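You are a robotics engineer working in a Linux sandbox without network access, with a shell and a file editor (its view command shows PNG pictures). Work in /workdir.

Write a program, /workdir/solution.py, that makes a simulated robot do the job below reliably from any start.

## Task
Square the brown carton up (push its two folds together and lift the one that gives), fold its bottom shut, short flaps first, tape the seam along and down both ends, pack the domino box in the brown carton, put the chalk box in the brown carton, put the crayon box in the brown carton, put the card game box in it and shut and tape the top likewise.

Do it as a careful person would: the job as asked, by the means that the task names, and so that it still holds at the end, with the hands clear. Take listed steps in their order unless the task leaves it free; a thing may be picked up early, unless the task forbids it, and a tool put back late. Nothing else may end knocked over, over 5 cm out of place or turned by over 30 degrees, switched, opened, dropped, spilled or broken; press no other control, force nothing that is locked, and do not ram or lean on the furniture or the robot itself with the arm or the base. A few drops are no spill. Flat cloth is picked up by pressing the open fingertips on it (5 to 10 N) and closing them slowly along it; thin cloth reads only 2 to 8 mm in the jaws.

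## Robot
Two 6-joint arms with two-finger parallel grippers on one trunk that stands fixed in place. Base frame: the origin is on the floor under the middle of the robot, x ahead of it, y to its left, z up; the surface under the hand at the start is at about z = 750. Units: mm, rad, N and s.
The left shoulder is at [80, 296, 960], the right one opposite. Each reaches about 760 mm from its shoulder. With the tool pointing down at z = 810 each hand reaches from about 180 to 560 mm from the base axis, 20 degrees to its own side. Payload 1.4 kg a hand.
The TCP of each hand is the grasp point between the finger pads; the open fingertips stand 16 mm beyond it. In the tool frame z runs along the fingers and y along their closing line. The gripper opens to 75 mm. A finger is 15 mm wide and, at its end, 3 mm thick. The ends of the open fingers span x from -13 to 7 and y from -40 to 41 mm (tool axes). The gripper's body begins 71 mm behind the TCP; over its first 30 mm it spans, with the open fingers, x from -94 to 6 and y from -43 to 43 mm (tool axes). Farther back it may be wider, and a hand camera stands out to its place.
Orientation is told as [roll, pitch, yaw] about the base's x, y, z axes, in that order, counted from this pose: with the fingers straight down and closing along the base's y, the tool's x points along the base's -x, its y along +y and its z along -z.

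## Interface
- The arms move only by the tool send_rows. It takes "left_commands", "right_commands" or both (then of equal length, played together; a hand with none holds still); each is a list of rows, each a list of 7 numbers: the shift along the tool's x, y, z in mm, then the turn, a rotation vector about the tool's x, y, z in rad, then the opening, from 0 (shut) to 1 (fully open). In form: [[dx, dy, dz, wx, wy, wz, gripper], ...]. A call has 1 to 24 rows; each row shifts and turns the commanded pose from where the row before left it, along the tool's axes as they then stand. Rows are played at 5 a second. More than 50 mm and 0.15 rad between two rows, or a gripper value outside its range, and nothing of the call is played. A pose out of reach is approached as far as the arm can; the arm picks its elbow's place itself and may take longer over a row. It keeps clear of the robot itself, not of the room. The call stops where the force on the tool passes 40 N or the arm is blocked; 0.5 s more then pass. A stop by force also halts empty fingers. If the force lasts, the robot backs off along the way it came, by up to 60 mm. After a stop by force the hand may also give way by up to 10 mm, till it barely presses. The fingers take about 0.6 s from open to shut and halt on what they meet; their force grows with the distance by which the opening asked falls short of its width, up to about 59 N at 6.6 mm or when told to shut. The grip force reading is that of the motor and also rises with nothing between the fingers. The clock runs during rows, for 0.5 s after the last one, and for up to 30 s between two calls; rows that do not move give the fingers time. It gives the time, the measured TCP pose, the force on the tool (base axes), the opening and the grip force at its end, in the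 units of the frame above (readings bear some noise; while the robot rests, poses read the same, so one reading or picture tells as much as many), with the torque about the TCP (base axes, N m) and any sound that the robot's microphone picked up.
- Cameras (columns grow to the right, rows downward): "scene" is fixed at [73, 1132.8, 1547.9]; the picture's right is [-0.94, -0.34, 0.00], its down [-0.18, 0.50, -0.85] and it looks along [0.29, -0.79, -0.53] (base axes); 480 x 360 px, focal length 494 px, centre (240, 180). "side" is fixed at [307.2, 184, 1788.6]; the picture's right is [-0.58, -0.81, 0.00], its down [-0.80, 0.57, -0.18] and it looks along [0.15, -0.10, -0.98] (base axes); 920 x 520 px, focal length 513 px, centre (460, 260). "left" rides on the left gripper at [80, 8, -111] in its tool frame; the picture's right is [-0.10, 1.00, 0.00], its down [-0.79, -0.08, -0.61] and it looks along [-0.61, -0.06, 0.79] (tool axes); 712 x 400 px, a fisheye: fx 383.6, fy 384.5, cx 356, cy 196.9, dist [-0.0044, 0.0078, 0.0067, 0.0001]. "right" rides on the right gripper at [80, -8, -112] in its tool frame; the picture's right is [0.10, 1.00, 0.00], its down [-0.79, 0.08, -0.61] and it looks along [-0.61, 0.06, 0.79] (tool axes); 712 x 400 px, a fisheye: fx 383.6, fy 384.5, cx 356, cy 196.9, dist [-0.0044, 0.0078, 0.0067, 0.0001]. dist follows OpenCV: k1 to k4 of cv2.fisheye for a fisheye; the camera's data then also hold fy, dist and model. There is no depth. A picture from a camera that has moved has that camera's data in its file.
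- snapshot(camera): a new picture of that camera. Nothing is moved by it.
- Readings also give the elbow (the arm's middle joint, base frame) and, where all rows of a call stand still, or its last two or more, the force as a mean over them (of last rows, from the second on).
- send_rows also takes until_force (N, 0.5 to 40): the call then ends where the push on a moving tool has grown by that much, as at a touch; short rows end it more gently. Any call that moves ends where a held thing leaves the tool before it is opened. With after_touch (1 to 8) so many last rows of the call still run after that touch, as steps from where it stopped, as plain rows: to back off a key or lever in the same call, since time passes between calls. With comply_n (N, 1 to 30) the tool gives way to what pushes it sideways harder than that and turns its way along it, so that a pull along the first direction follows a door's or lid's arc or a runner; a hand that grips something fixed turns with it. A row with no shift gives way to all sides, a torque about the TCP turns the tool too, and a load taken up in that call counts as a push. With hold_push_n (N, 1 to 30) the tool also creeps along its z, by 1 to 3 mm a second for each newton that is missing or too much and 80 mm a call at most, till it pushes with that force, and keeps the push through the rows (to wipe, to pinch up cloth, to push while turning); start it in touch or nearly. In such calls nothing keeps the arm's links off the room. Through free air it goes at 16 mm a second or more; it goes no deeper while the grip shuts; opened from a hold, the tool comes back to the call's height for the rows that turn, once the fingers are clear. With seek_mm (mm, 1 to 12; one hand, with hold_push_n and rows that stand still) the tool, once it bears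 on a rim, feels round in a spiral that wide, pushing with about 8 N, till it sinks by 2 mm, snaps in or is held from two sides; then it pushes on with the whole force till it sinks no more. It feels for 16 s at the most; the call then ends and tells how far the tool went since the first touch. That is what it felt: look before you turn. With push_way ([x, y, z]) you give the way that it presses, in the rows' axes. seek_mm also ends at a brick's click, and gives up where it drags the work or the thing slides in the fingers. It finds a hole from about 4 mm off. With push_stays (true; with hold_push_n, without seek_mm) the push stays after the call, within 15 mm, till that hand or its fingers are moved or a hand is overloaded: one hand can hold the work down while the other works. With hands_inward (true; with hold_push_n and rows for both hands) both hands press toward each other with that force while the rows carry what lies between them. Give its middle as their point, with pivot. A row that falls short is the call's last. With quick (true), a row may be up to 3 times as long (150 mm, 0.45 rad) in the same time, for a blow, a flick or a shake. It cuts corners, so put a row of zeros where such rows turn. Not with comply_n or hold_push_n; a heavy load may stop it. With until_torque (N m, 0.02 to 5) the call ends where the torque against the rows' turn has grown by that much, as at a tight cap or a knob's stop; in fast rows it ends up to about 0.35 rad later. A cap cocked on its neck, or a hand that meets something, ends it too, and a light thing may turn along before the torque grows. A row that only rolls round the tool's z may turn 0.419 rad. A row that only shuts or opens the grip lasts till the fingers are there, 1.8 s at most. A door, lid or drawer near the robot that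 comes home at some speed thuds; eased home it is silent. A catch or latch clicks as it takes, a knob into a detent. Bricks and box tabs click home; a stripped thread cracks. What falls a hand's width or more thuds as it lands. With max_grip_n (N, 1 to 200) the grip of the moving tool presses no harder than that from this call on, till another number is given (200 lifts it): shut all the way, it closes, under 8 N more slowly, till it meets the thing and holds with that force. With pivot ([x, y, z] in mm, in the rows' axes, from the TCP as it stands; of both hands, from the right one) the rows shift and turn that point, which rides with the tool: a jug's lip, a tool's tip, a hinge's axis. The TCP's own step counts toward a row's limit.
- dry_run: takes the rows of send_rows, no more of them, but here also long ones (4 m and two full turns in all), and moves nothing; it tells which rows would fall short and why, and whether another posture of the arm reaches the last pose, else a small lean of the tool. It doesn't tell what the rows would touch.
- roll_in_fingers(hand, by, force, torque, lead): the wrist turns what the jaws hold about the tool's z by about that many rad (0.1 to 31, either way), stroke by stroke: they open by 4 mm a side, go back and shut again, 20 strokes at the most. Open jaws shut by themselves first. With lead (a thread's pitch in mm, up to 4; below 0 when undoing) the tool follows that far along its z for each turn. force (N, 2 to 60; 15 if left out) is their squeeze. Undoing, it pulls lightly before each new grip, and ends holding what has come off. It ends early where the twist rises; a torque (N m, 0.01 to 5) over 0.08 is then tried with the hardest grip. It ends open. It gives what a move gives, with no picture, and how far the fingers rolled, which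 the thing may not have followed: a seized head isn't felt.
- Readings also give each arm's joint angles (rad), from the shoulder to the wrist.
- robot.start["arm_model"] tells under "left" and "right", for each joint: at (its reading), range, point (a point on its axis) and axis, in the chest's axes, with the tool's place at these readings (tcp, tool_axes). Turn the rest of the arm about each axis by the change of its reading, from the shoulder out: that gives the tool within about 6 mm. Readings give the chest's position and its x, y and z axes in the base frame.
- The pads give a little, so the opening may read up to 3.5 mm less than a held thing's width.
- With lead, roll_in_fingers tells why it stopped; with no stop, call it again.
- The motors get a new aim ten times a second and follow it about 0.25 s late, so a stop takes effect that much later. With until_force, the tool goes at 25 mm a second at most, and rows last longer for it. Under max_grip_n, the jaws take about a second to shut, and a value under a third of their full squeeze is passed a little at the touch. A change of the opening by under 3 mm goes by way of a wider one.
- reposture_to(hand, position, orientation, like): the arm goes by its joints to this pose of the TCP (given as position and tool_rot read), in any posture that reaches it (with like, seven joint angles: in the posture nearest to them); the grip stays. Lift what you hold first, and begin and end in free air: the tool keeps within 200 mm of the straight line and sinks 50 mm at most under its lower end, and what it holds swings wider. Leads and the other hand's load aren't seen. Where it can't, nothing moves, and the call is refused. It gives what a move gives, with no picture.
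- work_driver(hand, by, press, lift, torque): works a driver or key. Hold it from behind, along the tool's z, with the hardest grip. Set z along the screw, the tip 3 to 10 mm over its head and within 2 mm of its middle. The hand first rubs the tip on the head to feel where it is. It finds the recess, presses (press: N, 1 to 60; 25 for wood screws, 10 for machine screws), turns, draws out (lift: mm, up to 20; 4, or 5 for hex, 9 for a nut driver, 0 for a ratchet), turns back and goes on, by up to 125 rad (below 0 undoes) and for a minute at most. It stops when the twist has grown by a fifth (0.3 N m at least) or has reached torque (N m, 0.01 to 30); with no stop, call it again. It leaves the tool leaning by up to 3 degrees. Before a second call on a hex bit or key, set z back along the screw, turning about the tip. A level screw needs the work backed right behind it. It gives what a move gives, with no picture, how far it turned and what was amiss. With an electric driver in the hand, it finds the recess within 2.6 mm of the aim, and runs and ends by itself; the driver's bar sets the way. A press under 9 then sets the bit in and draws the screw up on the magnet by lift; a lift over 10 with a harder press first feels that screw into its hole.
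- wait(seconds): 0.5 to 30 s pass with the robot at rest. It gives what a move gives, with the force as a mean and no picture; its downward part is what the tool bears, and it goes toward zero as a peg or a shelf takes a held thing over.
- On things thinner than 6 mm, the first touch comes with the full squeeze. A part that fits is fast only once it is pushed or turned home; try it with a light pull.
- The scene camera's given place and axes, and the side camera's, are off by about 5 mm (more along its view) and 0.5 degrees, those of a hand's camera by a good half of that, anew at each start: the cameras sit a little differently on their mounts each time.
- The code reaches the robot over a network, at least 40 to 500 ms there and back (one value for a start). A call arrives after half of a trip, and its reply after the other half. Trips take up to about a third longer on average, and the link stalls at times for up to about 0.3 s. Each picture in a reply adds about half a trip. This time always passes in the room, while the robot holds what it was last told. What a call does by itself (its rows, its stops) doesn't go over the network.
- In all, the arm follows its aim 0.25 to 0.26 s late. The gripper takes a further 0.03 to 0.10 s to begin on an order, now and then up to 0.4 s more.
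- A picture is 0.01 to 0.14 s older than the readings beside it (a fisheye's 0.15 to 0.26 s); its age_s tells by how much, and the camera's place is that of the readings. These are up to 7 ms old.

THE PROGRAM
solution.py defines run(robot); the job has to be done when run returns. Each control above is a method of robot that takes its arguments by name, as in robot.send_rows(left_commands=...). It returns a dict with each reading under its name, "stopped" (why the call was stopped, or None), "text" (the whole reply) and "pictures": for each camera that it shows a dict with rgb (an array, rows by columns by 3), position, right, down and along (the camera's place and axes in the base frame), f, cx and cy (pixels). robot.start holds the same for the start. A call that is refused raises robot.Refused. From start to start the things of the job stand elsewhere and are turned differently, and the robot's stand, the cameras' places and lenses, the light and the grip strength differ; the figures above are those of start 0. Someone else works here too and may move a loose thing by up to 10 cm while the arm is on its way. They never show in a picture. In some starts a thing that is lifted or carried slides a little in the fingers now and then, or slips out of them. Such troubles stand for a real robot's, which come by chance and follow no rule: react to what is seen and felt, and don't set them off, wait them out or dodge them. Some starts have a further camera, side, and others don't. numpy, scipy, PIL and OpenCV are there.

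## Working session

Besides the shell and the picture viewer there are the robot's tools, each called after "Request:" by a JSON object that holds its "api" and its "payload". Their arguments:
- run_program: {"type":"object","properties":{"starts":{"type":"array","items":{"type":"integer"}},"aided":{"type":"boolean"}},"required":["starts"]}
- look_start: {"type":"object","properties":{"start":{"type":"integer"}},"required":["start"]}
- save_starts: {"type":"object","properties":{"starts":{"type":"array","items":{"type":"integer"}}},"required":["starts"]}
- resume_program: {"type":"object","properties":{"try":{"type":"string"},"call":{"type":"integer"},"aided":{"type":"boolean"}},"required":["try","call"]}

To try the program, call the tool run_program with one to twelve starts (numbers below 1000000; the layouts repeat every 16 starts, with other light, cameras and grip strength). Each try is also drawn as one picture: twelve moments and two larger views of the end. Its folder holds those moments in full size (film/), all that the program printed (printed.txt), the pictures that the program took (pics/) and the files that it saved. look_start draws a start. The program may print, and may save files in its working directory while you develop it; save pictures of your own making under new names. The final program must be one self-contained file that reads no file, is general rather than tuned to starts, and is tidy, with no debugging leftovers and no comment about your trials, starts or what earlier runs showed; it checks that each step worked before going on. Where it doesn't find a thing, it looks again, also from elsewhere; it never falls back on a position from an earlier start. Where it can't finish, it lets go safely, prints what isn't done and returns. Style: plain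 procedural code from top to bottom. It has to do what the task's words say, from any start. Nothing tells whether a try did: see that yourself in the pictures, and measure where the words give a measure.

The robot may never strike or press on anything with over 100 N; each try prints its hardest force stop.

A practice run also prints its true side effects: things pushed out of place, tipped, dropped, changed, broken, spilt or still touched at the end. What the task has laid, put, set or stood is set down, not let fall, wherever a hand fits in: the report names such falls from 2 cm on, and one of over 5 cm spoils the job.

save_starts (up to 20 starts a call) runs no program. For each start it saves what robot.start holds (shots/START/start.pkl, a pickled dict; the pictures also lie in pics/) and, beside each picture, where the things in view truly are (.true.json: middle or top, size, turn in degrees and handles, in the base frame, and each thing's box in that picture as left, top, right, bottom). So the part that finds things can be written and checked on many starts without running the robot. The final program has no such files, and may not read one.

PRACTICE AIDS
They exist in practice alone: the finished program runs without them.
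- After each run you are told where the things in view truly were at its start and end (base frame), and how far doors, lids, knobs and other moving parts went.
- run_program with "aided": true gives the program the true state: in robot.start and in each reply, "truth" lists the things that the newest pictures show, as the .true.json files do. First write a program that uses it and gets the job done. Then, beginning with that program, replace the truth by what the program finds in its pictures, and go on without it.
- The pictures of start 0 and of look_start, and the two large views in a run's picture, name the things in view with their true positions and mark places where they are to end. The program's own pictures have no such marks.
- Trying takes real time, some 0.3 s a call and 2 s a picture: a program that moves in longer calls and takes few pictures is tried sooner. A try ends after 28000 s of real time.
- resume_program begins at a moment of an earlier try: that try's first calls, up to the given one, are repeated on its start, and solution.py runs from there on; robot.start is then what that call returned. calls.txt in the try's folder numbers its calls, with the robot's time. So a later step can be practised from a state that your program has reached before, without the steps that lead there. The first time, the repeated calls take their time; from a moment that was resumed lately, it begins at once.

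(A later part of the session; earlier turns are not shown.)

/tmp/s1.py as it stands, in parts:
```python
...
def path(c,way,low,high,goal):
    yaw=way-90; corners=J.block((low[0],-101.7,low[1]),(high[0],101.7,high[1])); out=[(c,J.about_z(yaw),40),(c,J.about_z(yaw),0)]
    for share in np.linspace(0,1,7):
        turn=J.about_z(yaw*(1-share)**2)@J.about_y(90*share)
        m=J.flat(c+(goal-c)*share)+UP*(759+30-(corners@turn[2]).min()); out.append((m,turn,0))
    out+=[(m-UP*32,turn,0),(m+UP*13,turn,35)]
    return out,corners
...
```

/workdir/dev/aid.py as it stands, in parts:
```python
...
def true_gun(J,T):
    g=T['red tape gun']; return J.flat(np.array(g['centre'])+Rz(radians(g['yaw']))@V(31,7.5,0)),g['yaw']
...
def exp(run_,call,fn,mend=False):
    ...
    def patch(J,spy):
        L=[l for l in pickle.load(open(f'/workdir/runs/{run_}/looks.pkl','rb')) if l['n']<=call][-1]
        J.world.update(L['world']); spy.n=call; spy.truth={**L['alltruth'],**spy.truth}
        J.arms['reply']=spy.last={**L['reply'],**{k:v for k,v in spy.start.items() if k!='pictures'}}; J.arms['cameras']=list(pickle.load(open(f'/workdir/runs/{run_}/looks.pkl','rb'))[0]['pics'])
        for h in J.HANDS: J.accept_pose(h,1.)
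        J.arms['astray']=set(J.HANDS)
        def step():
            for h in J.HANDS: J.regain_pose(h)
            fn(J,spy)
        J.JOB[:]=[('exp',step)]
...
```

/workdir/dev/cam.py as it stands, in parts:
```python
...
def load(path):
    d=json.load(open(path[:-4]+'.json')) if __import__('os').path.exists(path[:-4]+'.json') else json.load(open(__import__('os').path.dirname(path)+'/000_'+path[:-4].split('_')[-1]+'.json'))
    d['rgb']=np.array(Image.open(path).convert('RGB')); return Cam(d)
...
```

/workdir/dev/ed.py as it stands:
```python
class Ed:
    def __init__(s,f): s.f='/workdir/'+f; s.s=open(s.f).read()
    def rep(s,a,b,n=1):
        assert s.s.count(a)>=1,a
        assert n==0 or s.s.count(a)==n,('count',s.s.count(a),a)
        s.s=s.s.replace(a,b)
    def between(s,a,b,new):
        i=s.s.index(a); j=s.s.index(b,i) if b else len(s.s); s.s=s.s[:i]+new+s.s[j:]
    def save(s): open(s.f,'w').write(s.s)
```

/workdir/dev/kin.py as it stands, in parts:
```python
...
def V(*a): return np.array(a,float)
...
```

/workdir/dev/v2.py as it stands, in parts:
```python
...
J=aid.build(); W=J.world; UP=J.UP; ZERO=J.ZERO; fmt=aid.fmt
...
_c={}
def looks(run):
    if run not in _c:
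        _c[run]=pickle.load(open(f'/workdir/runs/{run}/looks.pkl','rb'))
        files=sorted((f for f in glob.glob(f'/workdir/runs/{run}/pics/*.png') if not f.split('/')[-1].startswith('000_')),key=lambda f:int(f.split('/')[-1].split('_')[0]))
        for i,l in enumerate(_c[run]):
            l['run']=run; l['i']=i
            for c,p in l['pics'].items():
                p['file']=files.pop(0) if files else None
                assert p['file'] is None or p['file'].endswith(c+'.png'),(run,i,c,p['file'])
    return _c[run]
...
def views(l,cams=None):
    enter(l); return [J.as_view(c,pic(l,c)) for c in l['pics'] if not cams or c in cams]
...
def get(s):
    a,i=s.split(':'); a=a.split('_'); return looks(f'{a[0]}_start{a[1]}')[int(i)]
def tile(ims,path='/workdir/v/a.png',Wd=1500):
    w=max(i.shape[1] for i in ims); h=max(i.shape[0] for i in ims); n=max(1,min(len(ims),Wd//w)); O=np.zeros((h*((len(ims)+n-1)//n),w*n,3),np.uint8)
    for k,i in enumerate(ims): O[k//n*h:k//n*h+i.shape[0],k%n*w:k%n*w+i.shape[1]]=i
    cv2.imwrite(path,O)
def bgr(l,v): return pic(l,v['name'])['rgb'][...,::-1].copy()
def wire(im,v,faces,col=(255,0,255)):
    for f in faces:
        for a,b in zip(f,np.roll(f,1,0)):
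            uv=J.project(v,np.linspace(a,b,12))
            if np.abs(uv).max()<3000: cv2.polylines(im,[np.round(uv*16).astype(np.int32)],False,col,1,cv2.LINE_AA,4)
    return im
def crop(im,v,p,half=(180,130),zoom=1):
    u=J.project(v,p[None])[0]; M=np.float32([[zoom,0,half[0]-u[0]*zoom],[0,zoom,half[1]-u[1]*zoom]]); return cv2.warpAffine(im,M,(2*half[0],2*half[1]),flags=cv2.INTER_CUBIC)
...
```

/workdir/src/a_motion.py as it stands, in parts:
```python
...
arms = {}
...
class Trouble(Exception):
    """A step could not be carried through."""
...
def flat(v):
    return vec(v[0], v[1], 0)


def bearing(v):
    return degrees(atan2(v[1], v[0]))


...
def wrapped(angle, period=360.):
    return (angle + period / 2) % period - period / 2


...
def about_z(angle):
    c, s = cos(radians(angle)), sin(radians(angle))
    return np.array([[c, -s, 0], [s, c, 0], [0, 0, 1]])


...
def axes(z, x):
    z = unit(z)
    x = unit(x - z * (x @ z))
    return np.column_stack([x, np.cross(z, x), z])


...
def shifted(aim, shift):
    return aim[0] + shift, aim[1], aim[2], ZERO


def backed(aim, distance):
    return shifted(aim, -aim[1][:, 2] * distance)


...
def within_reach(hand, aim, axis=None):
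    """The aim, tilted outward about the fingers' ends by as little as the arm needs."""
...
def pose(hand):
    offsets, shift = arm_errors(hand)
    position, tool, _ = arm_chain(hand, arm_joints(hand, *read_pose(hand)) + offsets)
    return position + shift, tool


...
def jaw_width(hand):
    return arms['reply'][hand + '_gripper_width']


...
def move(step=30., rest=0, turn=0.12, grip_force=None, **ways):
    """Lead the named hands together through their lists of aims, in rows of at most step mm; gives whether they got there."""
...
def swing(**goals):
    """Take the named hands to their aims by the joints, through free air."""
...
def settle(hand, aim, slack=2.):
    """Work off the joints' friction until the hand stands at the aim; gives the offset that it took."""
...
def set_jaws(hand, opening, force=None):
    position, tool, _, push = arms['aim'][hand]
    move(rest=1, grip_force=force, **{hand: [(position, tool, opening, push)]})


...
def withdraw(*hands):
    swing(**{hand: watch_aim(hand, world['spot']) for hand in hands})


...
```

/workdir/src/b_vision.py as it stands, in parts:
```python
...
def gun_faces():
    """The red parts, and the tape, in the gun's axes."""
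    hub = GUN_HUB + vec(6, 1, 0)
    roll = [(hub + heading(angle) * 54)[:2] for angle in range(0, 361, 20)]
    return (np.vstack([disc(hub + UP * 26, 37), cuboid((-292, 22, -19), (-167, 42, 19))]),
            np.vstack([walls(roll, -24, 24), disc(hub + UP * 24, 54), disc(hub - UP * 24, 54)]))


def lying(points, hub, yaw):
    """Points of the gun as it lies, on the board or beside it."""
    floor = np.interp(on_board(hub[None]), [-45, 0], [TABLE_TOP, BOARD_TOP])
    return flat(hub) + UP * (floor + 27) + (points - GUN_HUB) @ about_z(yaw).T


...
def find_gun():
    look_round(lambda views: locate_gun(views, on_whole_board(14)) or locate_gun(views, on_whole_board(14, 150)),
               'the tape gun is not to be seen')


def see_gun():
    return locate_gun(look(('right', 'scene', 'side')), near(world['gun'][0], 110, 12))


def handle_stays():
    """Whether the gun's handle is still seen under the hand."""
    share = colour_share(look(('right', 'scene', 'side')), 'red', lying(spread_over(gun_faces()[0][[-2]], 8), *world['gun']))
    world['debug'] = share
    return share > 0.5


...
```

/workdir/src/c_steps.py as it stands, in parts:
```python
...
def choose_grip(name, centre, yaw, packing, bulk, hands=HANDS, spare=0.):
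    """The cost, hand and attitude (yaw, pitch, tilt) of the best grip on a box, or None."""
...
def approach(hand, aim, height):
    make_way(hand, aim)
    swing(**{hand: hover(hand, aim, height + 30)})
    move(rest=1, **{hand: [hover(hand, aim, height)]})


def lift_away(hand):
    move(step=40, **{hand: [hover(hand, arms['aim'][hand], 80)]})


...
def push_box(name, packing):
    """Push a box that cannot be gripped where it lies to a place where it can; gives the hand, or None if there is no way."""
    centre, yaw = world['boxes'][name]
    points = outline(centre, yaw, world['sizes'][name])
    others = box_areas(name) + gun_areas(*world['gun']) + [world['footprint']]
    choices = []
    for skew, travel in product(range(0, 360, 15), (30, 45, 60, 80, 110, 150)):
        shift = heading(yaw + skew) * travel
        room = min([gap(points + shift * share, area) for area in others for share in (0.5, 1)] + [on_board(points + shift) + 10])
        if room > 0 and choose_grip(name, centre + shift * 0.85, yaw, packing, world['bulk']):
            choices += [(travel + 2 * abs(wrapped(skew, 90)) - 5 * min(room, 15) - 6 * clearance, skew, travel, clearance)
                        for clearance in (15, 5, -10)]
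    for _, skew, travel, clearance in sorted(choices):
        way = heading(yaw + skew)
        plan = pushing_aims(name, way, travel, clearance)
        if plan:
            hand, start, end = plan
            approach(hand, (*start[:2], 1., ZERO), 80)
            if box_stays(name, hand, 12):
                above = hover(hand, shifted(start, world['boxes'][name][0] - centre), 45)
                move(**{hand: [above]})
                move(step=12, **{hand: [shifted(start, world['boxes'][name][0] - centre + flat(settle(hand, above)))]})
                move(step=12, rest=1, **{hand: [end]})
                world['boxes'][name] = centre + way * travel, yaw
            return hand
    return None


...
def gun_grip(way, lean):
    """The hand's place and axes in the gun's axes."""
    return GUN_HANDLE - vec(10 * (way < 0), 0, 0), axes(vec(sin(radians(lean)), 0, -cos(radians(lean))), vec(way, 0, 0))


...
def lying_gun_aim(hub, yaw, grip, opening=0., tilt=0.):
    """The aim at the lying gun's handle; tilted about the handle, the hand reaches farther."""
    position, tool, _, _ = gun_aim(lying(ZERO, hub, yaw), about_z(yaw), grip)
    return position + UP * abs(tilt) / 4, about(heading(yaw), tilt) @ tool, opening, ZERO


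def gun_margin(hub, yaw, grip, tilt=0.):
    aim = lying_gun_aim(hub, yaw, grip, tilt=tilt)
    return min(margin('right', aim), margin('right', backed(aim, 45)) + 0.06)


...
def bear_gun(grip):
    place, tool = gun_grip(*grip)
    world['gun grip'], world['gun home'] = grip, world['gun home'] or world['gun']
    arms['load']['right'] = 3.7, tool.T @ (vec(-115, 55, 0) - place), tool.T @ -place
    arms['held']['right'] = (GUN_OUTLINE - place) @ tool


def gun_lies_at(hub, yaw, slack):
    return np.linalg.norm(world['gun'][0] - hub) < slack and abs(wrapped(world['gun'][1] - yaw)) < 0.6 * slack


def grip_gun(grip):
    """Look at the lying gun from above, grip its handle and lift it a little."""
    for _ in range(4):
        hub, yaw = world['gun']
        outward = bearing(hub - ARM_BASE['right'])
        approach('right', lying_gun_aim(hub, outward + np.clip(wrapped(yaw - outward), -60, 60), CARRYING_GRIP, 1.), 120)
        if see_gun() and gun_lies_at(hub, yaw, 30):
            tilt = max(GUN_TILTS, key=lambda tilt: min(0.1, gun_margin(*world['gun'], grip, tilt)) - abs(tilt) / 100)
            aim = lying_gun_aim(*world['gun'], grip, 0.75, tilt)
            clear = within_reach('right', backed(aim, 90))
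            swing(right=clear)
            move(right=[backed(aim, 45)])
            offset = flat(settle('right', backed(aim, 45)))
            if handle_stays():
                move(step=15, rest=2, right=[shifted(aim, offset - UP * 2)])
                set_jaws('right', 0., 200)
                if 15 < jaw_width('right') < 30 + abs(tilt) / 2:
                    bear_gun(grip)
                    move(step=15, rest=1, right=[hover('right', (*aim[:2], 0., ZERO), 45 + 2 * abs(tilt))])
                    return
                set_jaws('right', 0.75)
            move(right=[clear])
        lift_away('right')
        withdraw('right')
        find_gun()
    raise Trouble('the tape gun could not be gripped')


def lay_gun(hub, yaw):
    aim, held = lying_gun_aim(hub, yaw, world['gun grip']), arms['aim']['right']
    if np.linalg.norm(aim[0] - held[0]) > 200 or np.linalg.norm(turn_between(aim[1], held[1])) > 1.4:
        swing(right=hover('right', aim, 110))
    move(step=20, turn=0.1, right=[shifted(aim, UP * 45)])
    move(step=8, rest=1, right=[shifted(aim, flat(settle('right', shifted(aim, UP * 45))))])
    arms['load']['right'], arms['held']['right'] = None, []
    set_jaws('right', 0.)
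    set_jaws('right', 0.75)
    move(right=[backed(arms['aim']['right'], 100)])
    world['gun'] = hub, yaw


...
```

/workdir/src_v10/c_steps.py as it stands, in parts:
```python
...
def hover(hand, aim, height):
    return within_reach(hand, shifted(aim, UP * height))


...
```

```bash
cd /workdir; cut -c1-190 runs/072_start148/vis.txt; grep -v "look:" runs/072_start148/trace.txt | sed 's/| C.*t [0?] [0-9?-]* [0-9?-]* [0?]//' | cut -c1-210 | head -60; echo; grep -v "look:" runs/071_start159/trace.txt | sed 's/| C.*t [0?] [0?] [0?] [0?]//' | grep -E "chal|reach" | cut -c1-200
```

```text
0 c256 ok gun e -5.5 3.4 -1.2 ((1.36),(0.45)) cpu0
1 c260 ok gun e 6.3 4.2 -1.0 ((0.83),(0.62)) cpu0
2 c267 FAIL handle_stays False 0.00 cpu0
3 c273 ok gun e -4.9 3.7 -1.4 ((1.36),(0.48)) cpu0
4 c277 ok gun e 7.1 4.3 -1.4 ((0.84),(0.62)) cpu0
4 c279 FAIL back_off Stopped('stopped in row 2 (right hand): the force on the tool passed its limit at 40 N (the readings are from after the stop); the commanded pose is n grip_gun:726<take_
5 c288 ok gun e -3.7 0.3 -0.3 ((1.35),(0.49)) cpu1
6 c292 ok gun e 7.6 3.4 -0.5 ((0.81),(0.61)) cpu0
7 c299 FAIL handle_stays False 0.00 cpu0
8 c305 FAIL gun e -13.5 13.3 -0.1 ((1.35),(0.46)) cpu0
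9 c309 ok gun e 5.8 3.2 -0.4 ((0.83),(0.64)) cpu0
10 c316 FAIL handle_stays False 0.00 cpu0
11 c322 FAIL gun e -12.8 12.7 -0.1 ((1.33),(0.46)) cpu0
12 c326 ok gun e 6.9 2.7 -0.5 ((0.83),(0.64)) cpu0
13 c331 FAIL handle_stays False 0.00 cpu0
14 c337 ok gun e -4.3 2.0 -0.9 ((1.33),(0.44)) cpu0
15 c341 ok gun e 7.2 4.1 -0.7 ((0.80),(0.61)) cpu0
16 c348 FAIL handle_stays False 0.02 cpu0
17 c354 FAIL gun e -12.2 11.6 -0.5 ((1.33),(0.49)) cpu0
17 c354 FAIL back_off Trouble('the tape gun could not be gripped') grip_gun:740<take_gun:780<carry_gun_home:792<attempt:27<put_gun_back:802<run:101 None cpu0
STEP 0 call 251 t 380.3
252 t381 REPOSTURE run:1014 l[0 -0 -0 F 0 1 -0 w75]  domi 539 381 777 y-23 t0 chal 236 -182 774 y-75 t0 cray 348 376 773 y-96 t0 card 559 193 771 y-89 t0 
253 t382 REPOSTURE run:1014 r[0 -0 -0 F -1 -0 0 w75]  
257 t387 approach:121<grip_gun:720 r[-2 0 1 F -3 1 -0 w75]  red  654 -325 780 y121 t2 
258 t388 approach:122<grip_gun:720 r[0 0 2 F -1 0 1 w75]  
261 t394 grip_gun:725<take_gun:780 r[0 -1 4 F 1 -0 1 w57]  
262 t395 grip_gun:726<take_gun:780 r[-0 -0 4 F -4 1 1 w57]  
263 t396 grip_gun:727<take_gun:780 r[2 -0 7 F -1 -0 1 w57]  
264 t397 grip_gun:727<take_gun:780 r[4 -1 8 F 1 0 1 w57]  
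265 t398 grip_gun:727<take_gun:780 r[7 -2 8 F 4 -1 2 w57]  
268 t400 grip_gun:736<take_gun:780 r[1 -2 -2 F 3 0 -0 w57]  
269 t401 lift_away:126<grip_gun:737 r[-1 -4 -4 F -0 0 -1 w57]  
270 t405 grip_gun:738<take_gun:780 r[2 -1 1 F 1 0 2 w75]  
274 t410 approach:121<grip_gun:720 r[1 0 3 F -3 0 -1 w75]  
275 t411 approach:122<grip_gun:720 r[-0 -0 2 F -1 1 -0 w75]  
278 t417 grip_gun:725<take_gun:780 r[1 -2 3 F 1 0 0 w56]  
279 t418 grip_gun:726<take_gun:780 r[-13 6 22 F 2 1 1 w56]  stopped in row 2 (right hand): the force on the tool passed its limit at 40 N (the readings are from after the stop); the commanded pose is now the me
280 t419 back_off:9<put_gun_back:802 l[-0 0 -0 F -0 1 1 w75]  
281 t420 back_off:9<put_gun_back:802 r[-0 0 0 F -0 -0 -0 w75]  
282 t421 REPOSTURE back_off:15<put_gun_back:802 l[-0 0 -0 F 1 0 0 w75]  
283 t425 back_off:14<put_gun_back:802 r[-0 -1 -1 F -4 0 -1 w75]  
284 t426 REPOSTURE back_off:15<put_gun_back:802 r[-0 0 -1 F -2 0 -2 w75]  
285 t429 back_off:21<put_gun_back:802 l[-0 -0 -1 F 0 1 0 w75] r[2 1 2 F 0 -1 -1 w75]  
289 t434 approach:121<grip_gun:720 r[-0 -0 0 F -5 -0 -0 w75]  
290 t436 approach:122<grip_gun:720 r[0 -1 2 F 2 -0 1 w75]  
293 t441 grip_gun:725<take_gun:780 r[0 -1 3 F 2 -1 0 w57]  
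294 t442 grip_gun:726<take_gun:780 r[2 -0 4 F -4 0 0 w57]  red  656 -325 780 y121 t2 
295 t443 grip_gun:727<take_gun:780 r[5 -1 7 F 1 -1 0 w57]  
296 t444 grip_gun:727<take_gun:780 r[7 -2 7 F 2 -0 0 w57]  
297 t445 grip_gun:727<take_gun:780 r[9 -3 8 F 2 -0 2 w57]  
300 t447 grip_gun:736<take_gun:780 r[1 -2 -4 F 2 -1 -0 w57]  
301 t448 lift_away:126<grip_gun:737 r[0 -1 -4 F -1 0 -1 w57]  
302 t452 grip_gun:738<take_gun:780 r[3 -0 -0 F 1 0 1 w75]  
306 t457 approach:121<grip_gun:720 r[-0 -1 1 F -4 1 -1 w75]  
307 t458 approach:122<grip_gun:720 r[0 -1 2 F -1 0 -1 w75]  
310 t464 grip_gun:725<take_gun:780 r[1 -0 3 F 1 -0 0 w56]  
311 t465 grip_gun:726<take_gun:780 r[1 0 5 F -2 0 -0 w56]  
312 t466 grip_gun:727<take_gun:780 r[3 -0 7 F 0 0 -1 w56]  
313 t467 grip_gun:727<take_gun:780 r[6 -2 8 F 0 0 0 w56]  
314 t468 grip_gun:727<take_gun:780 r[9 -3 8 F 2 -1 0 w56]  
317 t470 grip_gun:736<take_gun:780 r[2 -2 -3 F 3 0 -0 w56]  
318 t471 lift_away:126<grip_gun:737 r[-0 -2 -4 F -0 0 -1 w56]  
319 t474 grip_gun:738<take_gun:780 r[2 0 1 F 2 0 1 w75]  
323 t479 approach:121<grip_gun:720 r[-0 -0 0 F -3 1 -1 w75]  
324 t481 approach:122<grip_gun:720 r[-1 -2 2 F 1 -1 0 w75]  
327 t486 grip_gun:725<take_gun:780 r[0 -2 2 F 2 -1 0 w57]  
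328 t488 grip_gun:726<take_gun:780 r[1 -1 5 F -3 -0 -0 w57]  
329 t488 grip_gun:727<take_gun:780 r[2 -1 6 F 0 -1 -0 w57]  
332 t491 grip_gun:736<take_gun:780 r[2 -2 -2 F 1 0 -0 w57]  
333 t492 lift_away:126<grip_gun:737 r[-1 -1 -4 F -4 -0 -1 w57]  
334 t496 grip_gun:738<take_gun:780 r[2 0 0 F 1 -1 1 w74]  
338 t501 approach:121<grip_gun:720 r[2 1 2 F 4 -0 1 w74]  
339 t502 approach:122<grip_gun:720 r[-0 -1 -6 F 2 0 0 w74]  
342 t508 grip_gun:725<take_gun:780 r[0 -2 3 F 0 1 1 w57]  
343 t509 grip_gun:726<take_gun:780 r[2 -0 5 F -4 0 0 w57]  
344 t510 grip_gun:727<take_gun:780 r[4 1 7 F -3 0 1 w57]  
345 t510 grip_gun:727<take_gun:780 r[5 -2 7 F 1 -1 0 w57]  
346 t511 grip_gun:727<take_gun:780 r[7 -4 6 F 4 -1 1 w57]  
349 t514 grip_gun:736<take_gun:780 r[1 -2 -2 F 3 -0 -1 w57]  
350 t515 lift_away:126<grip_gun:737 r[1 -1 -2 F -2 0 -1 w57]  

89 t101 REPOSTURE run:1014 l[0 0 0 F -0 1 1 w75]  domi 530 221 777 y-90 t0 chal 220 15 774 y-98 t0 cray 359 306 773 y55 t0 card 435 -275 771 y5 t0 
105 t122 push_box:170<pick_box:226 l[-2 -5 -2 F 0 -1 -0 w19]  chal 226 97 774 y-88 t0 
106 t123 lift_away:126<pick_box:235 l[-3 -2 -1 F -1 0 -1 w19]  chal 226 99 774 y-87 t0 
116 t135 push_box:170<pick_box:226 l[-2 3 1 F 0 1 2 w19]  chal 224 42 774 y-93 t0 
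127 t148 push_box:170<pick_box:226 l[-1 2 1 F -0 1 2 w19]  chal 226 18 774 y-93 t0 
139 t163 push_box:170<pick_box:226 l[-3 5 1 F 0 1 -0 w19]  chal 228 -2 774 y-92 t0 
156 t183 grip_box:215<pick_box:232 r[0 -2 -4 F -0 -0 -2 w47]  chal 226 -4 822 y-92 t4 
157 t189 approach:121<set_box_down:245 r[1 -0 1 F 0 -0 0 w47]  chal 234 -222 865 y105 t8 
158 t190 approach:122<set_box_down:245 r[0 -1 -1 F -1 -0 -1 w47]  chal 233 -222 834 y104 t8 
159 t192 set_box_down:246<move_box_clear:281 r[-0 -0 3 F -2 -1 8 w46]  chal 232 -223 777 y104 t8 
160 t193 set_box_down:248<move_box_clear:281 r[-1 -1 4 F 1 -0 -1 w70]  chal 231 -223 774 y104 t0 
```

```bash
cd /workdir && python3 - <<'EOF'
import sys; sys.path.insert(0,'/workdir/dev')
from v2 import *
ims=[]
l=get('072_148:2'); print(l['reply']['right_joint angles'],l['reply']['right_elbow'])
for v in views(l):
    im=bgr(l,v); wire(im,v,J.lying(J.gun_faces()[0][[-2]],*W['gun']))
    ims.append(im if v['name']=='right' else crop(im,v,J.flat(W['gun'][0])+UP*830,(370,260),3 if v['name']=='scene' else 2))
    if v['name']=='right': ims.append((im*v['clear'][...,None]).astype(np.uint8))
tile(ims)
print(J.pose('right'),W['gun'],W['faults']['right'])
for g in J.GUN_GRIPS: print(g,[round(J.gun_margin(*W['gun'],g,t),2) for t in (-15,-20,-25,-30,-35)])
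EOF
```

```text
Traceback (most recent call last):
  File "<stdin>", line 4, in <module>
  File "/workdir/dev/v2.py", line 31, in get
    a,i=s.split(':'); a=a.split('_'); return looks(f'{a[0]}_start{a[1]}')[int(i)]
                                             ~~~~~^^^^^^^^^^^^^^^^^^^^^^^
  File "/workdir/dev/v2.py", line 17, in looks
    assert p['file'] is None or p['file'].endswith(c+'.png'),(run,i,c,p['file'])
           ^^^^^^^^^^^^^^^^^^^^^^^^^^^^^^^^^^^^^^^^^^^^^^^^^
AssertionError: ('072_start148', 0, 'left', '/workdir/runs/072_start148/pics/288_side.png')
```

View /workdir/v/a.png

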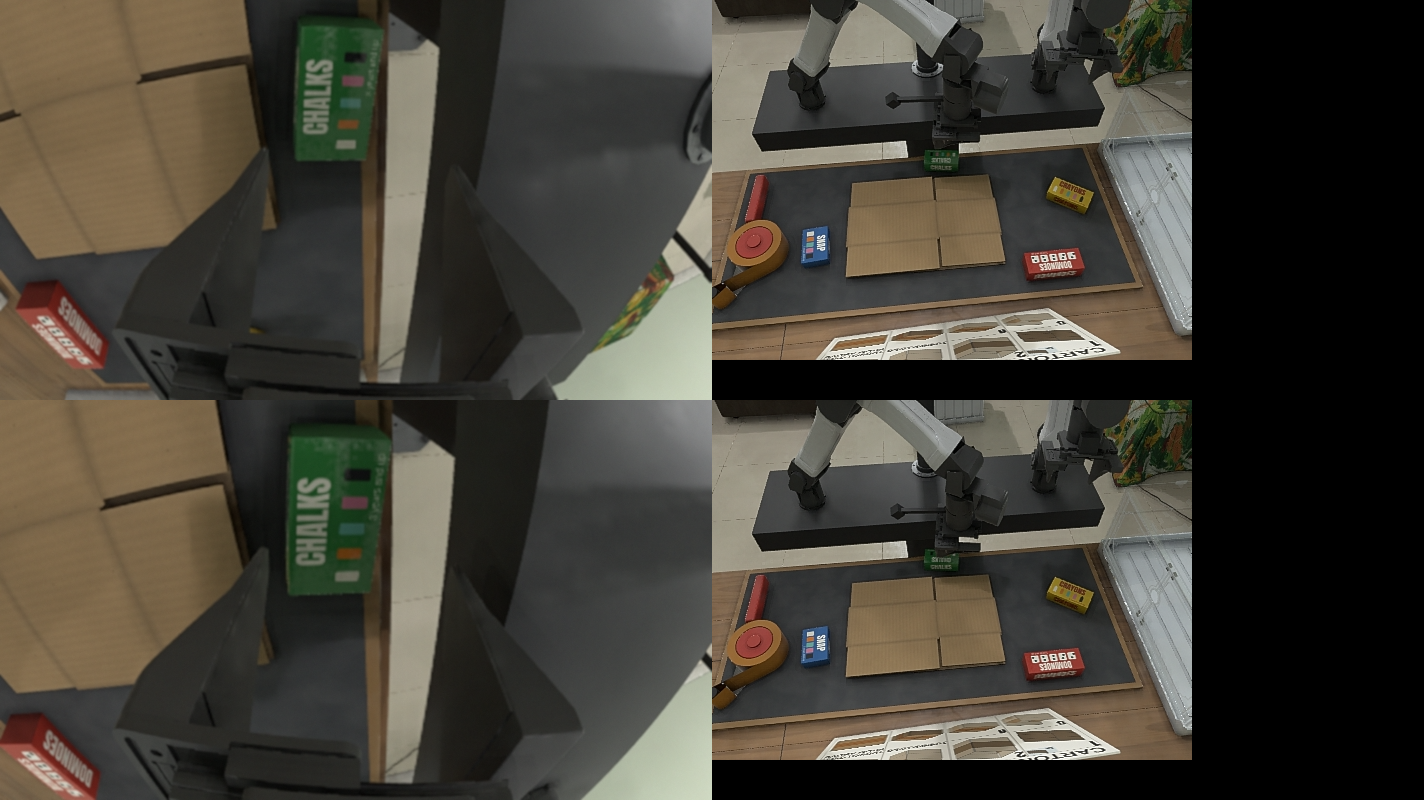

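```bash
cd /workdir && ls runs/072_start148/pics | grep png | sort -n | tr '\n' ' ' | cut -c1-1200; python3 - <<'EOF'
import pickle
L=pickle.load(open('/workdir/runs/072_start148/looks.pkl','rb'))
print(); print(sum(len(l['pics']) for l in L),[(l['n'],len(l['pics'])) for l in L])
EOF
```

```text
288_side.png 292_left.png 293_right.png 297_right.png 305_right.png 310_left.png 311_right.png 315_right.png 326_left.png 327_right.png 331_right.png 339_right.png 344_left.png 345_right.png 349_right.png 357_right.png 362_left.png 363_right.png 367_right.png 373_right.png 378_left.png 379_right.png 383_right.png 390_right.png 396_left.png 397_right.png 

25 [(256, 2), (260, 1), (267, 1), (273, 2), (277, 1), (288, 2), (292, 1), (299, 1), (305, 2), (309, 1), (316, 1), (322, 2), (326, 1), (331, 1), (337, 2), (341, 1), (348, 1), (354, 2)]
```

```bash
cd /workdir && python3 - <<'EOF'
import sys; sys.path.insert(0,'dev')
from ed import Ed
e=Ed('dev/aid.py')
e.rep("""J.arms['cameras']=list(pickle.load(open(f'/workdir/runs/{run_}/looks.pkl','rb'))[0]['pics'])""","""J.arms['cameras']=list({c for l in pickle.load(open(f'/workdir/runs/{run_}/looks.pkl','rb')) for c in l['pics']})""")
e.save()
e=Ed('dev/v2.py')
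e.rep("        for i,l in enumerate(_c[run]):\n","        files=files[max(0,len(files)-sum(len(l['pics']) for l in _c[run])):] if not files[0].endswith(list(_c[run][0]['pics'])[0]+'.png') else files\n        for i,l in enumerate(_c[run]):\n")
e.save()
EOF
python3 - <<'EOF'
import sys; sys.path.insert(0,'/workdir/dev')
from v2 import *
ims=[]
for s in ('072_148:1','072_148:2'):
  l=get(s); print(l['reply']['right_joint angles'],l['reply']['right_elbow'])
  for v in views(l):
    im=bgr(l,v); wire(im,v,J.lying(J.gun_faces()[0][[-2]],*W['gun']))
    ims.append(im)
    ims.append((im*v['clear'][...,None]).astype(np.uint8))
tile(ims)
print(J.pose('right'),W['gun'],W['faults']['right'])
for g in J.GUN_GRIPS: print(g,[round(float(J.gun_margin(*W['gun'],g,t)),2) for t in (-15,-20,-25,-30,-35)])
EOF
```

```text
[-0.175, 0.941, 0.0, 0.782, 1.098, 1.321, -1.236] [289.4, -341.5, 1114.7]
[-0.099, 0.995, 0.0, 1.141, 0.302, 1.724, 0.979] [298.6, -321.3, 1102.8]
(array([ 679.5, -349.3,  814.9]), array([[-0.2,  0.8,  0.6],
       [ 0.9,  0.5, -0.3],
       [-0.5,  0.4, -0.8]])) (array([ 638., -298.,    0.]), np.float64(119.98393859135149)) [-2.1 -1.1 -1.4 -0.1 -0.1  0.   0.4 -0.1 -0.   2.1  3.1  1.6]
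(-1, 12) [-1.55, -1.17, -0.81, -0.48, -0.22]
(1, 15) [-3.09, -2.7, -2.38, -2.07, -1.78]
(-1, 0) [-0.85, -0.49, -0.16, -0.12, -0.11]
(1, 0) [-1.96, -1.6, -1.26, -0.94, -0.64]
(1, -10) [-1.32, -0.96, -0.62, -0.31, -0.01]
(-1, -10) [-0.4, -0.08, -0.07, -0.06, -0.04]
(-1, 24) [-2.55, -2.14, -1.74, -1.37, -1.03]
(1, -20) [-0.76, -0.41, -0.09, 0.22, 0.51]
(1, -30) [-0.28, 0.05, 0.36, 0.66, 0.93]
```

View /workdir/v/a.png

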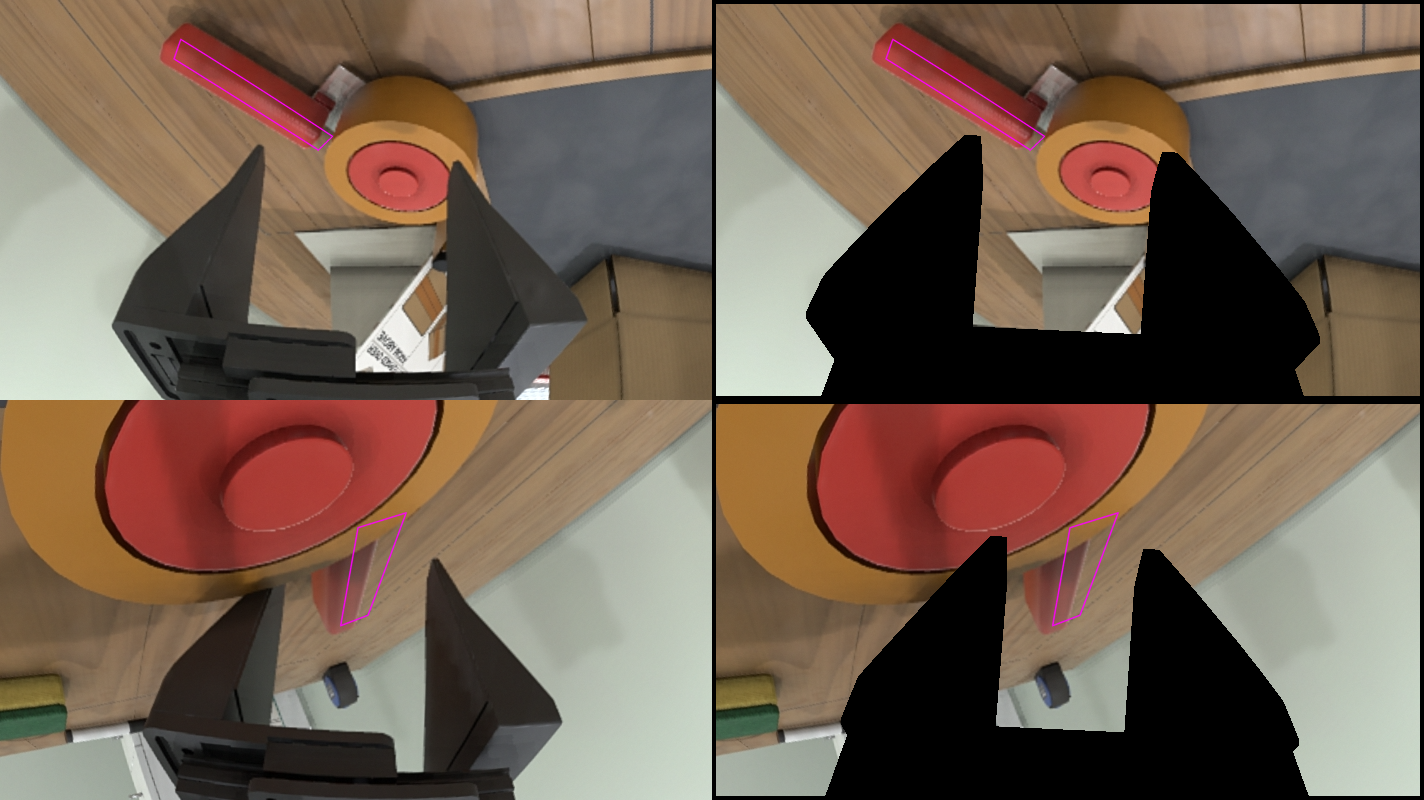

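View /workdir/runs/072_start148/film.png

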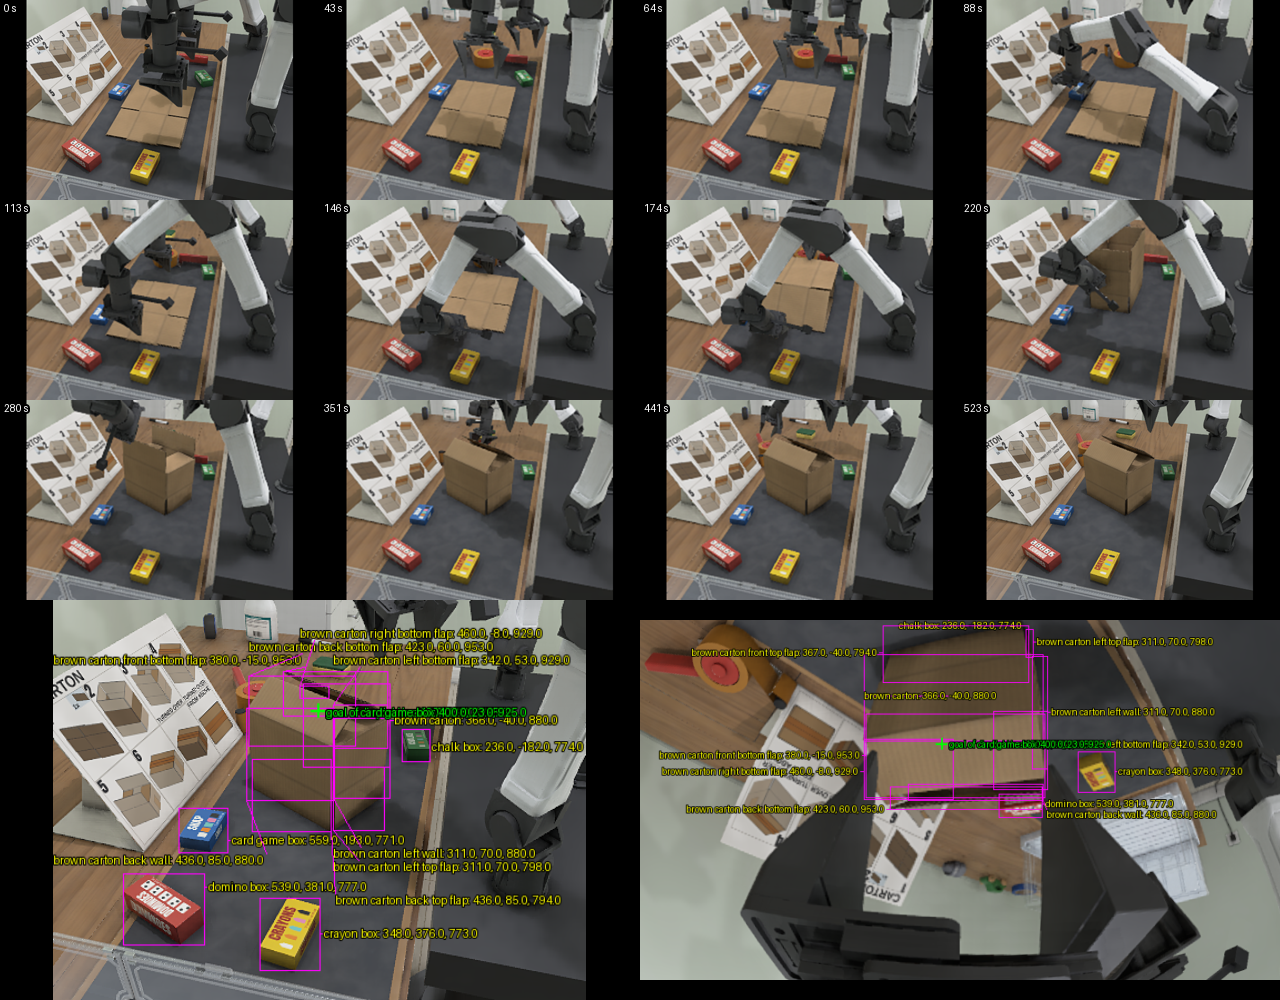

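```bash
cd /workdir && python3 - <<'EOF'
import sys; sys.path.insert(0,'/workdir/dev')
from v2 import *
np.set_printoptions(precision=1,suppress=True)
l=get('072_148:2'); vs=views(l); p,R=J.pose('right'); hub,yaw=aid.true_gun(J,l['alltruth'])
def g(q): return (q-hub-UP*780)@J.about_z(yaw)+J.GUN_HUB
for n,q in (('tcp',(0,0,0)),('tipA',(7,28,16)),('tipB',(7,-28,16)),('tipB out',(7,-32,16)),('tipB 30 up',(7,-42,-14)),('cam',(80,-8,-112)),('camcorner',(100,-18,-100))):
    print(n,g(p+R@V(*q)))
print('model aim',g(J.backed(J.lying_gun_aim(*W['gun'],(1,-30),0.75,-25),45)[0]))
v=vs[0]; im=bgr(l,v)
for f,c in zip(J.gun_faces(),((255,0,255),(0,255,0))): wire(im,v,J.lying(f,hub,yaw)+UP*2,c)
cv2.imwrite('v/a.png',cv2.resize(im,None,fx=1.6,fy=1.6))
EOF
```

```text
tcp [-174.4   41.5   34.9]
tipA [-177.2    8.8   31.5]
tipB [-176.6   59.2    7. ]
tipB out [-176.5   62.8    5.3]
tipB 30 up [-160.7   82.8   24. ]
cam [-47.5  70.9  80. ]
camcorner [-36.7  70.8  57. ]
model aim [-171.8   42.8   35.6]
```

View /workdir/v/a.png

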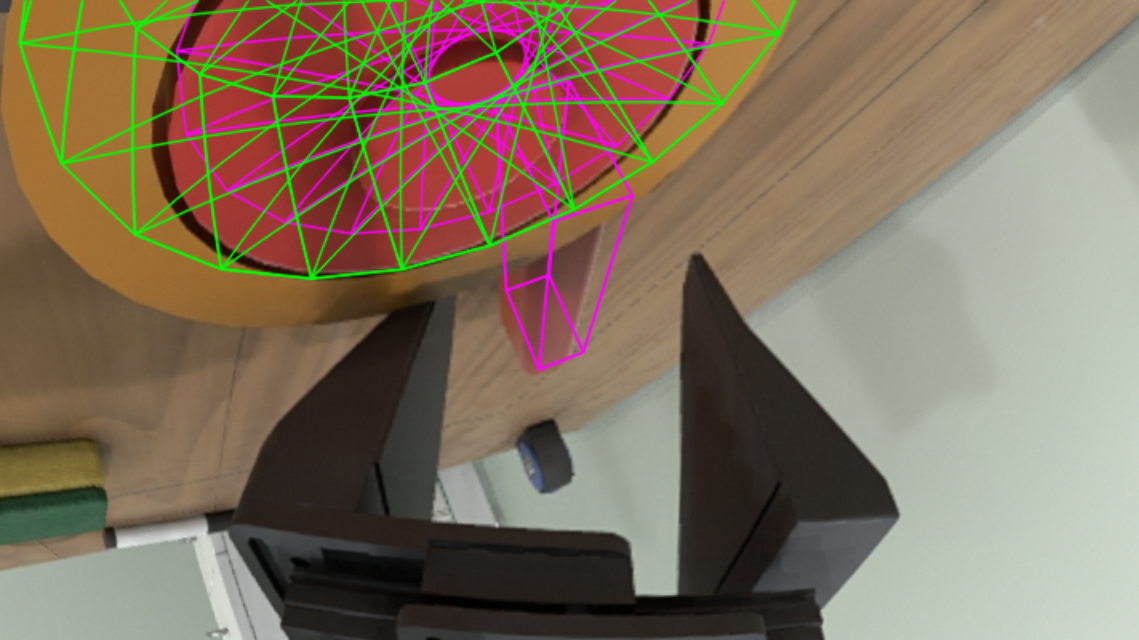

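```bash
cd /workdir && python3 - <<'EOF'
import sys; sys.path.insert(0,'dev')
from ed import Ed
e=Ed('src/c_steps.py')
e.rep('''    """The hand's place and axes in the gun's axes."""
    return GUN_HANDLE - vec(10 * (way < 0), 0, 0), axes(vec(sin(radians(lean)), 0, -cos(radians(lean))), vec(way, 0, 0))
''','''    """The hand's place and axes in the gun's axes; fingers that lean over the roll take the handle farther back."""
    back = 10 * (way < 0) + max(0., -0.75 * lean)
    return GUN_HANDLE - vec(back, 0, 0), axes(vec(sin(radians(lean)), 0, -cos(radians(lean))), vec(way, 0, 0))
''')
e.between("def grip_gun(","def lay_gun(",'''def grip_gun(grip):
    """Look at the lying gun from above, grip its handle and lift it a little."""
    tried = None
    for _ in range(4):
        hub, yaw = world['gun']
        outward = bearing(hub - ARM_BASE['right'])
        approach('right', lying_gun_aim(hub, outward + np.clip(wrapped(yaw - outward), -60, 60), CARRYING_GRIP, 1.), 120)
        if see_gun() and gun_lies_at(hub, yaw, 30):
            tilt = max(GUN_TILTS, key=lambda tilt: min(0.1, gun_margin(*world['gun'], grip, tilt)) - abs(tilt) / 100)
            aim = lying_gun_aim(*world['gun'], grip, 0.75, tilt)
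            clear = within_reach('right', backed(aim, 90))
            swing(right=clear)
            move(step=15, right=[backed(aim, 45)])
            offset = flat(settle('right', backed(aim, 45)))
            if handle_stays() or (tried and gun_lies_at(*tried, 12)):
                move(step=15, rest=2, right=[shifted(aim, offset - UP * 2)])
                set_jaws('right', 0., 200)
                if 15 < jaw_width('right') < 30 + abs(tilt) / 2:
                    bear_gun(grip)
                    move(step=15, rest=1, right=[hover('right', (*aim[:2], 0., ZERO), 45 + 2 * abs(tilt))])
                    return
                set_jaws('right', 0.75)
            move(right=[clear])
            tried = world['gun']
        lift_away('right')
        withdraw('right')
        find_gun()
    raise Trouble('the tape gun could not be gripped')


''')
e.rep('''        if room > 0 and choose_grip(name, centre + shift * 0.85, yaw, packing, world['bulk']):
            choices += [(travel + 2 * abs(wrapped(skew, 90)) - 5 * min(room, 15) - 6 * clearance, skew, travel, clearance)
                        for clearance in (15, 5, -10)]
''','''        grip_there = partial(choose_grip, name, centre + shift * 0.85, yaw, packing, world['bulk'])
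        if room > 0 and grip_there():
            cost = travel + 2 * abs(wrapped(skew, 90)) - 5 * min(room, 15) + (0 if grip_there(spare=4.) else 80)
            choices += [(cost - 6 * clearance, skew, travel, clearance) for clearance in (15, 5, -10)]
''')
e.save()
EOF
python3 dev/t_159.py | awk 'NR%2==1'; (python3 dev/t_gun.py 1 40 2>&1 | tail -8 | cut -c1-260)
```

```text
0 204 15 push left [0.1 1.  0. ] 150 15 [196.4 -55.1 784.8] 4 s
0 210 15 push left [0.1 1.  0. ] 110 15 [202.4 -55.1 784.8] 1 s
0 216 15 push left [0.1 1.  0. ] 60 15 [208.4 -55.1 784.8] 0 s
0 222 15 grip right (262.0, 0, -12) 0 0 s
4 204 15 the chalk box is out of reach 5 s
4 210 15 push left [0.1 1.  0. ] 150 15 [205.6 -55.6 784. ] 1 s
4 216 15 push left [0.4 0.9 0. ] 30 15 [190.5 -57.3 784. ] 1 s
4 222 15 grip right (262.0, -8, -12) 0 0 s
10 204 15 the chalk box is out of reach 3 s
10 210 15 the chalk box is out of reach 4 s
10 216 15 push left [0.1 1.  0. ] 150 15 [211.6 -55.6 784. ] 1 s
10 222 15 push left [0.4 0.9 0. ] 30 15 [196.5 -57.3 784. ] 1 s
7 [ 561. -452.] 159 89 ["FAKE reach right ['grip_gun:729', 'take_gun:784'] -0.03", "# back_off Stopped('the right hand cannot reach') ['take_gun:784', 'grip_gun:732']", "FAKE reach right ['set_jaws:465', 'back_off:9'] -0.03"]
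2 [ 381. -247.] 111 29 ["FAKE low right ['lay_gun:750', 'carry_gun_home:797'] -16"]
Counter({(False, False): 38, (True, True): 1, (True, False): 1})
```

Request:
{"api": "resume_program", "payload": {"try": "069_start148", "call": 251, "aided": true}}

```text
start 148: the program ran to its end; ended at 474 s after 79 calls; force stops 0; side effects: none; picture: runs/073_start148/film.png
truly, at the start (base frame, mm): brown carton middle [390.0, 180.0, 761.0], turned -90.0 degrees; domino box middle [539.0, 381.0, 777.0], turned -23.0 degrees; brown carton inside top [345.0, 180.0, 832.0], turned -90.0 degrees; chalk box middle [247.0, -127.0, 774.0], turned -58.0 degrees; crayon box middle [348.0, 376.0, 773.0], turned -96.0 degrees; card game box middle [550.0, 43.0, 771.0], turned -99.0 degrees; brown carton back bottom flap middle [304.0, 40.0, 770.0], turned to 0.0 degrees (shut 90.0, open 0.0); brown carton left bottom flap middle [308.0, 210.0, 767.0], turned to 0.0 degrees (shut 90.0, open 0.0); brown carton back wall middle [390.0, 40.0, 770.0], turned to 178.0 degrees (shut 90.0, open 0.0); brown carton front bottom flap middle [304.0, 180.0, 761.0], turned to 0.0 degrees (shut 90.0, open 0.0); brown carton left wall middle [390.0, 210.0, 767.0], turned to 2.0 degrees (shut 90.0, open 0.0); black work board middle [390.0, 110.0, 754.0], turned -90.0 degrees; brown carton back top flap middle [476.0, 40.0, 770.0], turned to 0.0 degrees (shut 90.0, open 0.0); brown carton left top flap middle [472.0, 210.0, 767.0], turned to 0.0 degrees (shut 90.0, open 0.0); brown carton front top flap middle [476.0, 180.0, 761.0], turned to 0.0 degrees (shut 90.0, open 0.0); base tier left door middle [336.0, 587.0, 871.0], turned to 0.0 degrees (shut 0.0, open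 150.0)
truly, at the end (base frame, mm): brown carton middle [366.0, -40.0, 880.0], turned -28.0 degrees; domino box middle [539.0, 381.0, 777.0], turned -23.0 degrees; brown carton inside top [400.0, 23.0, 925.0], turned -28.0 degrees; chalk box middle [236.0, -182.0, 774.0], turned -75.0 degrees; crayon box middle [348.0, 376.0, 773.0], turned -96.0 degrees; card game box middle [559.0, 193.0, 771.0], turned -89.0 degrees; brown carton left bottom flap middle [342.0, 53.0, 929.0], turned to 87.9 degrees (shut 90.0, open 0.0); brown carton left wall middle [311.0, 70.0, 880.0], turned to 88.7 degrees (shut 90.0, open 0.0); brown carton back bottom flap middle [423.0, 60.0, 953.0], turned to 52.8 degrees (shut 90.0, open 0.0); brown carton front bottom flap middle [380.0, -15.0, 953.0], turned to 52.9 degrees (shut 90.0, open 0.0); brown carton back wall middle [436.0, 85.0, 880.0], turned to 91.3 degrees (shut 90.0, open 0.0); brown carton right bottom flap middle [460.0, -8.0, 929.0], turned to 87.8 degrees (shut 90.0, open 0.0); brown carton left top flap middle [311.0, 70.0, 798.0], turned to 0.0 degrees (shut 90.0, open 0.0); red tape gun middle [392.0, -252.0, 788.0], turned -2.0 degrees; brown carton back top flap middle [436.0, 85.0, 794.0], turned to 0.5 degrees (shut 90.0, open 0.0); brown carton right wall middle [491.0, -25.0, 880.0], turned to 88.7 degrees (shut 90.0, open 0.0)
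truly, parts that move: brown carton back bottom flap turns from 90 (shut) to 0 (open) degrees: 0 at the start, 0 to 52.8 on the way, 52.8 at the end; brown carton left bottom flap turns from 90 (shut) to 0 (open) degrees: 0 at the start, 0 to 87.9 on the way, 87.9 at the end; brown carton back wall turns from 90 (shut) to 0 (open) degrees: 178 at the start, 91.3 to 178 on the way, 91.3 at the end; brown carton front bottom flap turns from 90 (shut) to 0 (open) degrees: 0 at the start, 0 to 52.9 on the way, 52.9 at the end; brown carton left wall turns from 90 (shut) to 0 (open) degrees: 2 at the start, 2 to 88.7 on the way, 88.7 at the end; brown carton back top flap turns from 90 (shut) to 0 (open) degrees: 0 at the start, 0 to 0.5 on the way, 0.5 at the end; brown carton left top flap turns from 90 (shut) to 0 (open) degrees: 0 at the start, 0 to 0 on the way, 0 at the end; brown carton front top flap turns from 90 (shut) to 0 (open) degrees: 0 at the start, 0 to 1 on the way, 1 at the end
All steps are done.
t 472.8 cpu 6 MB 185 C 401 23 880 top -0.00 -0.00 -1.00 az 152 th 89 b 88 88 53 53 t 0 ? ? 0
```

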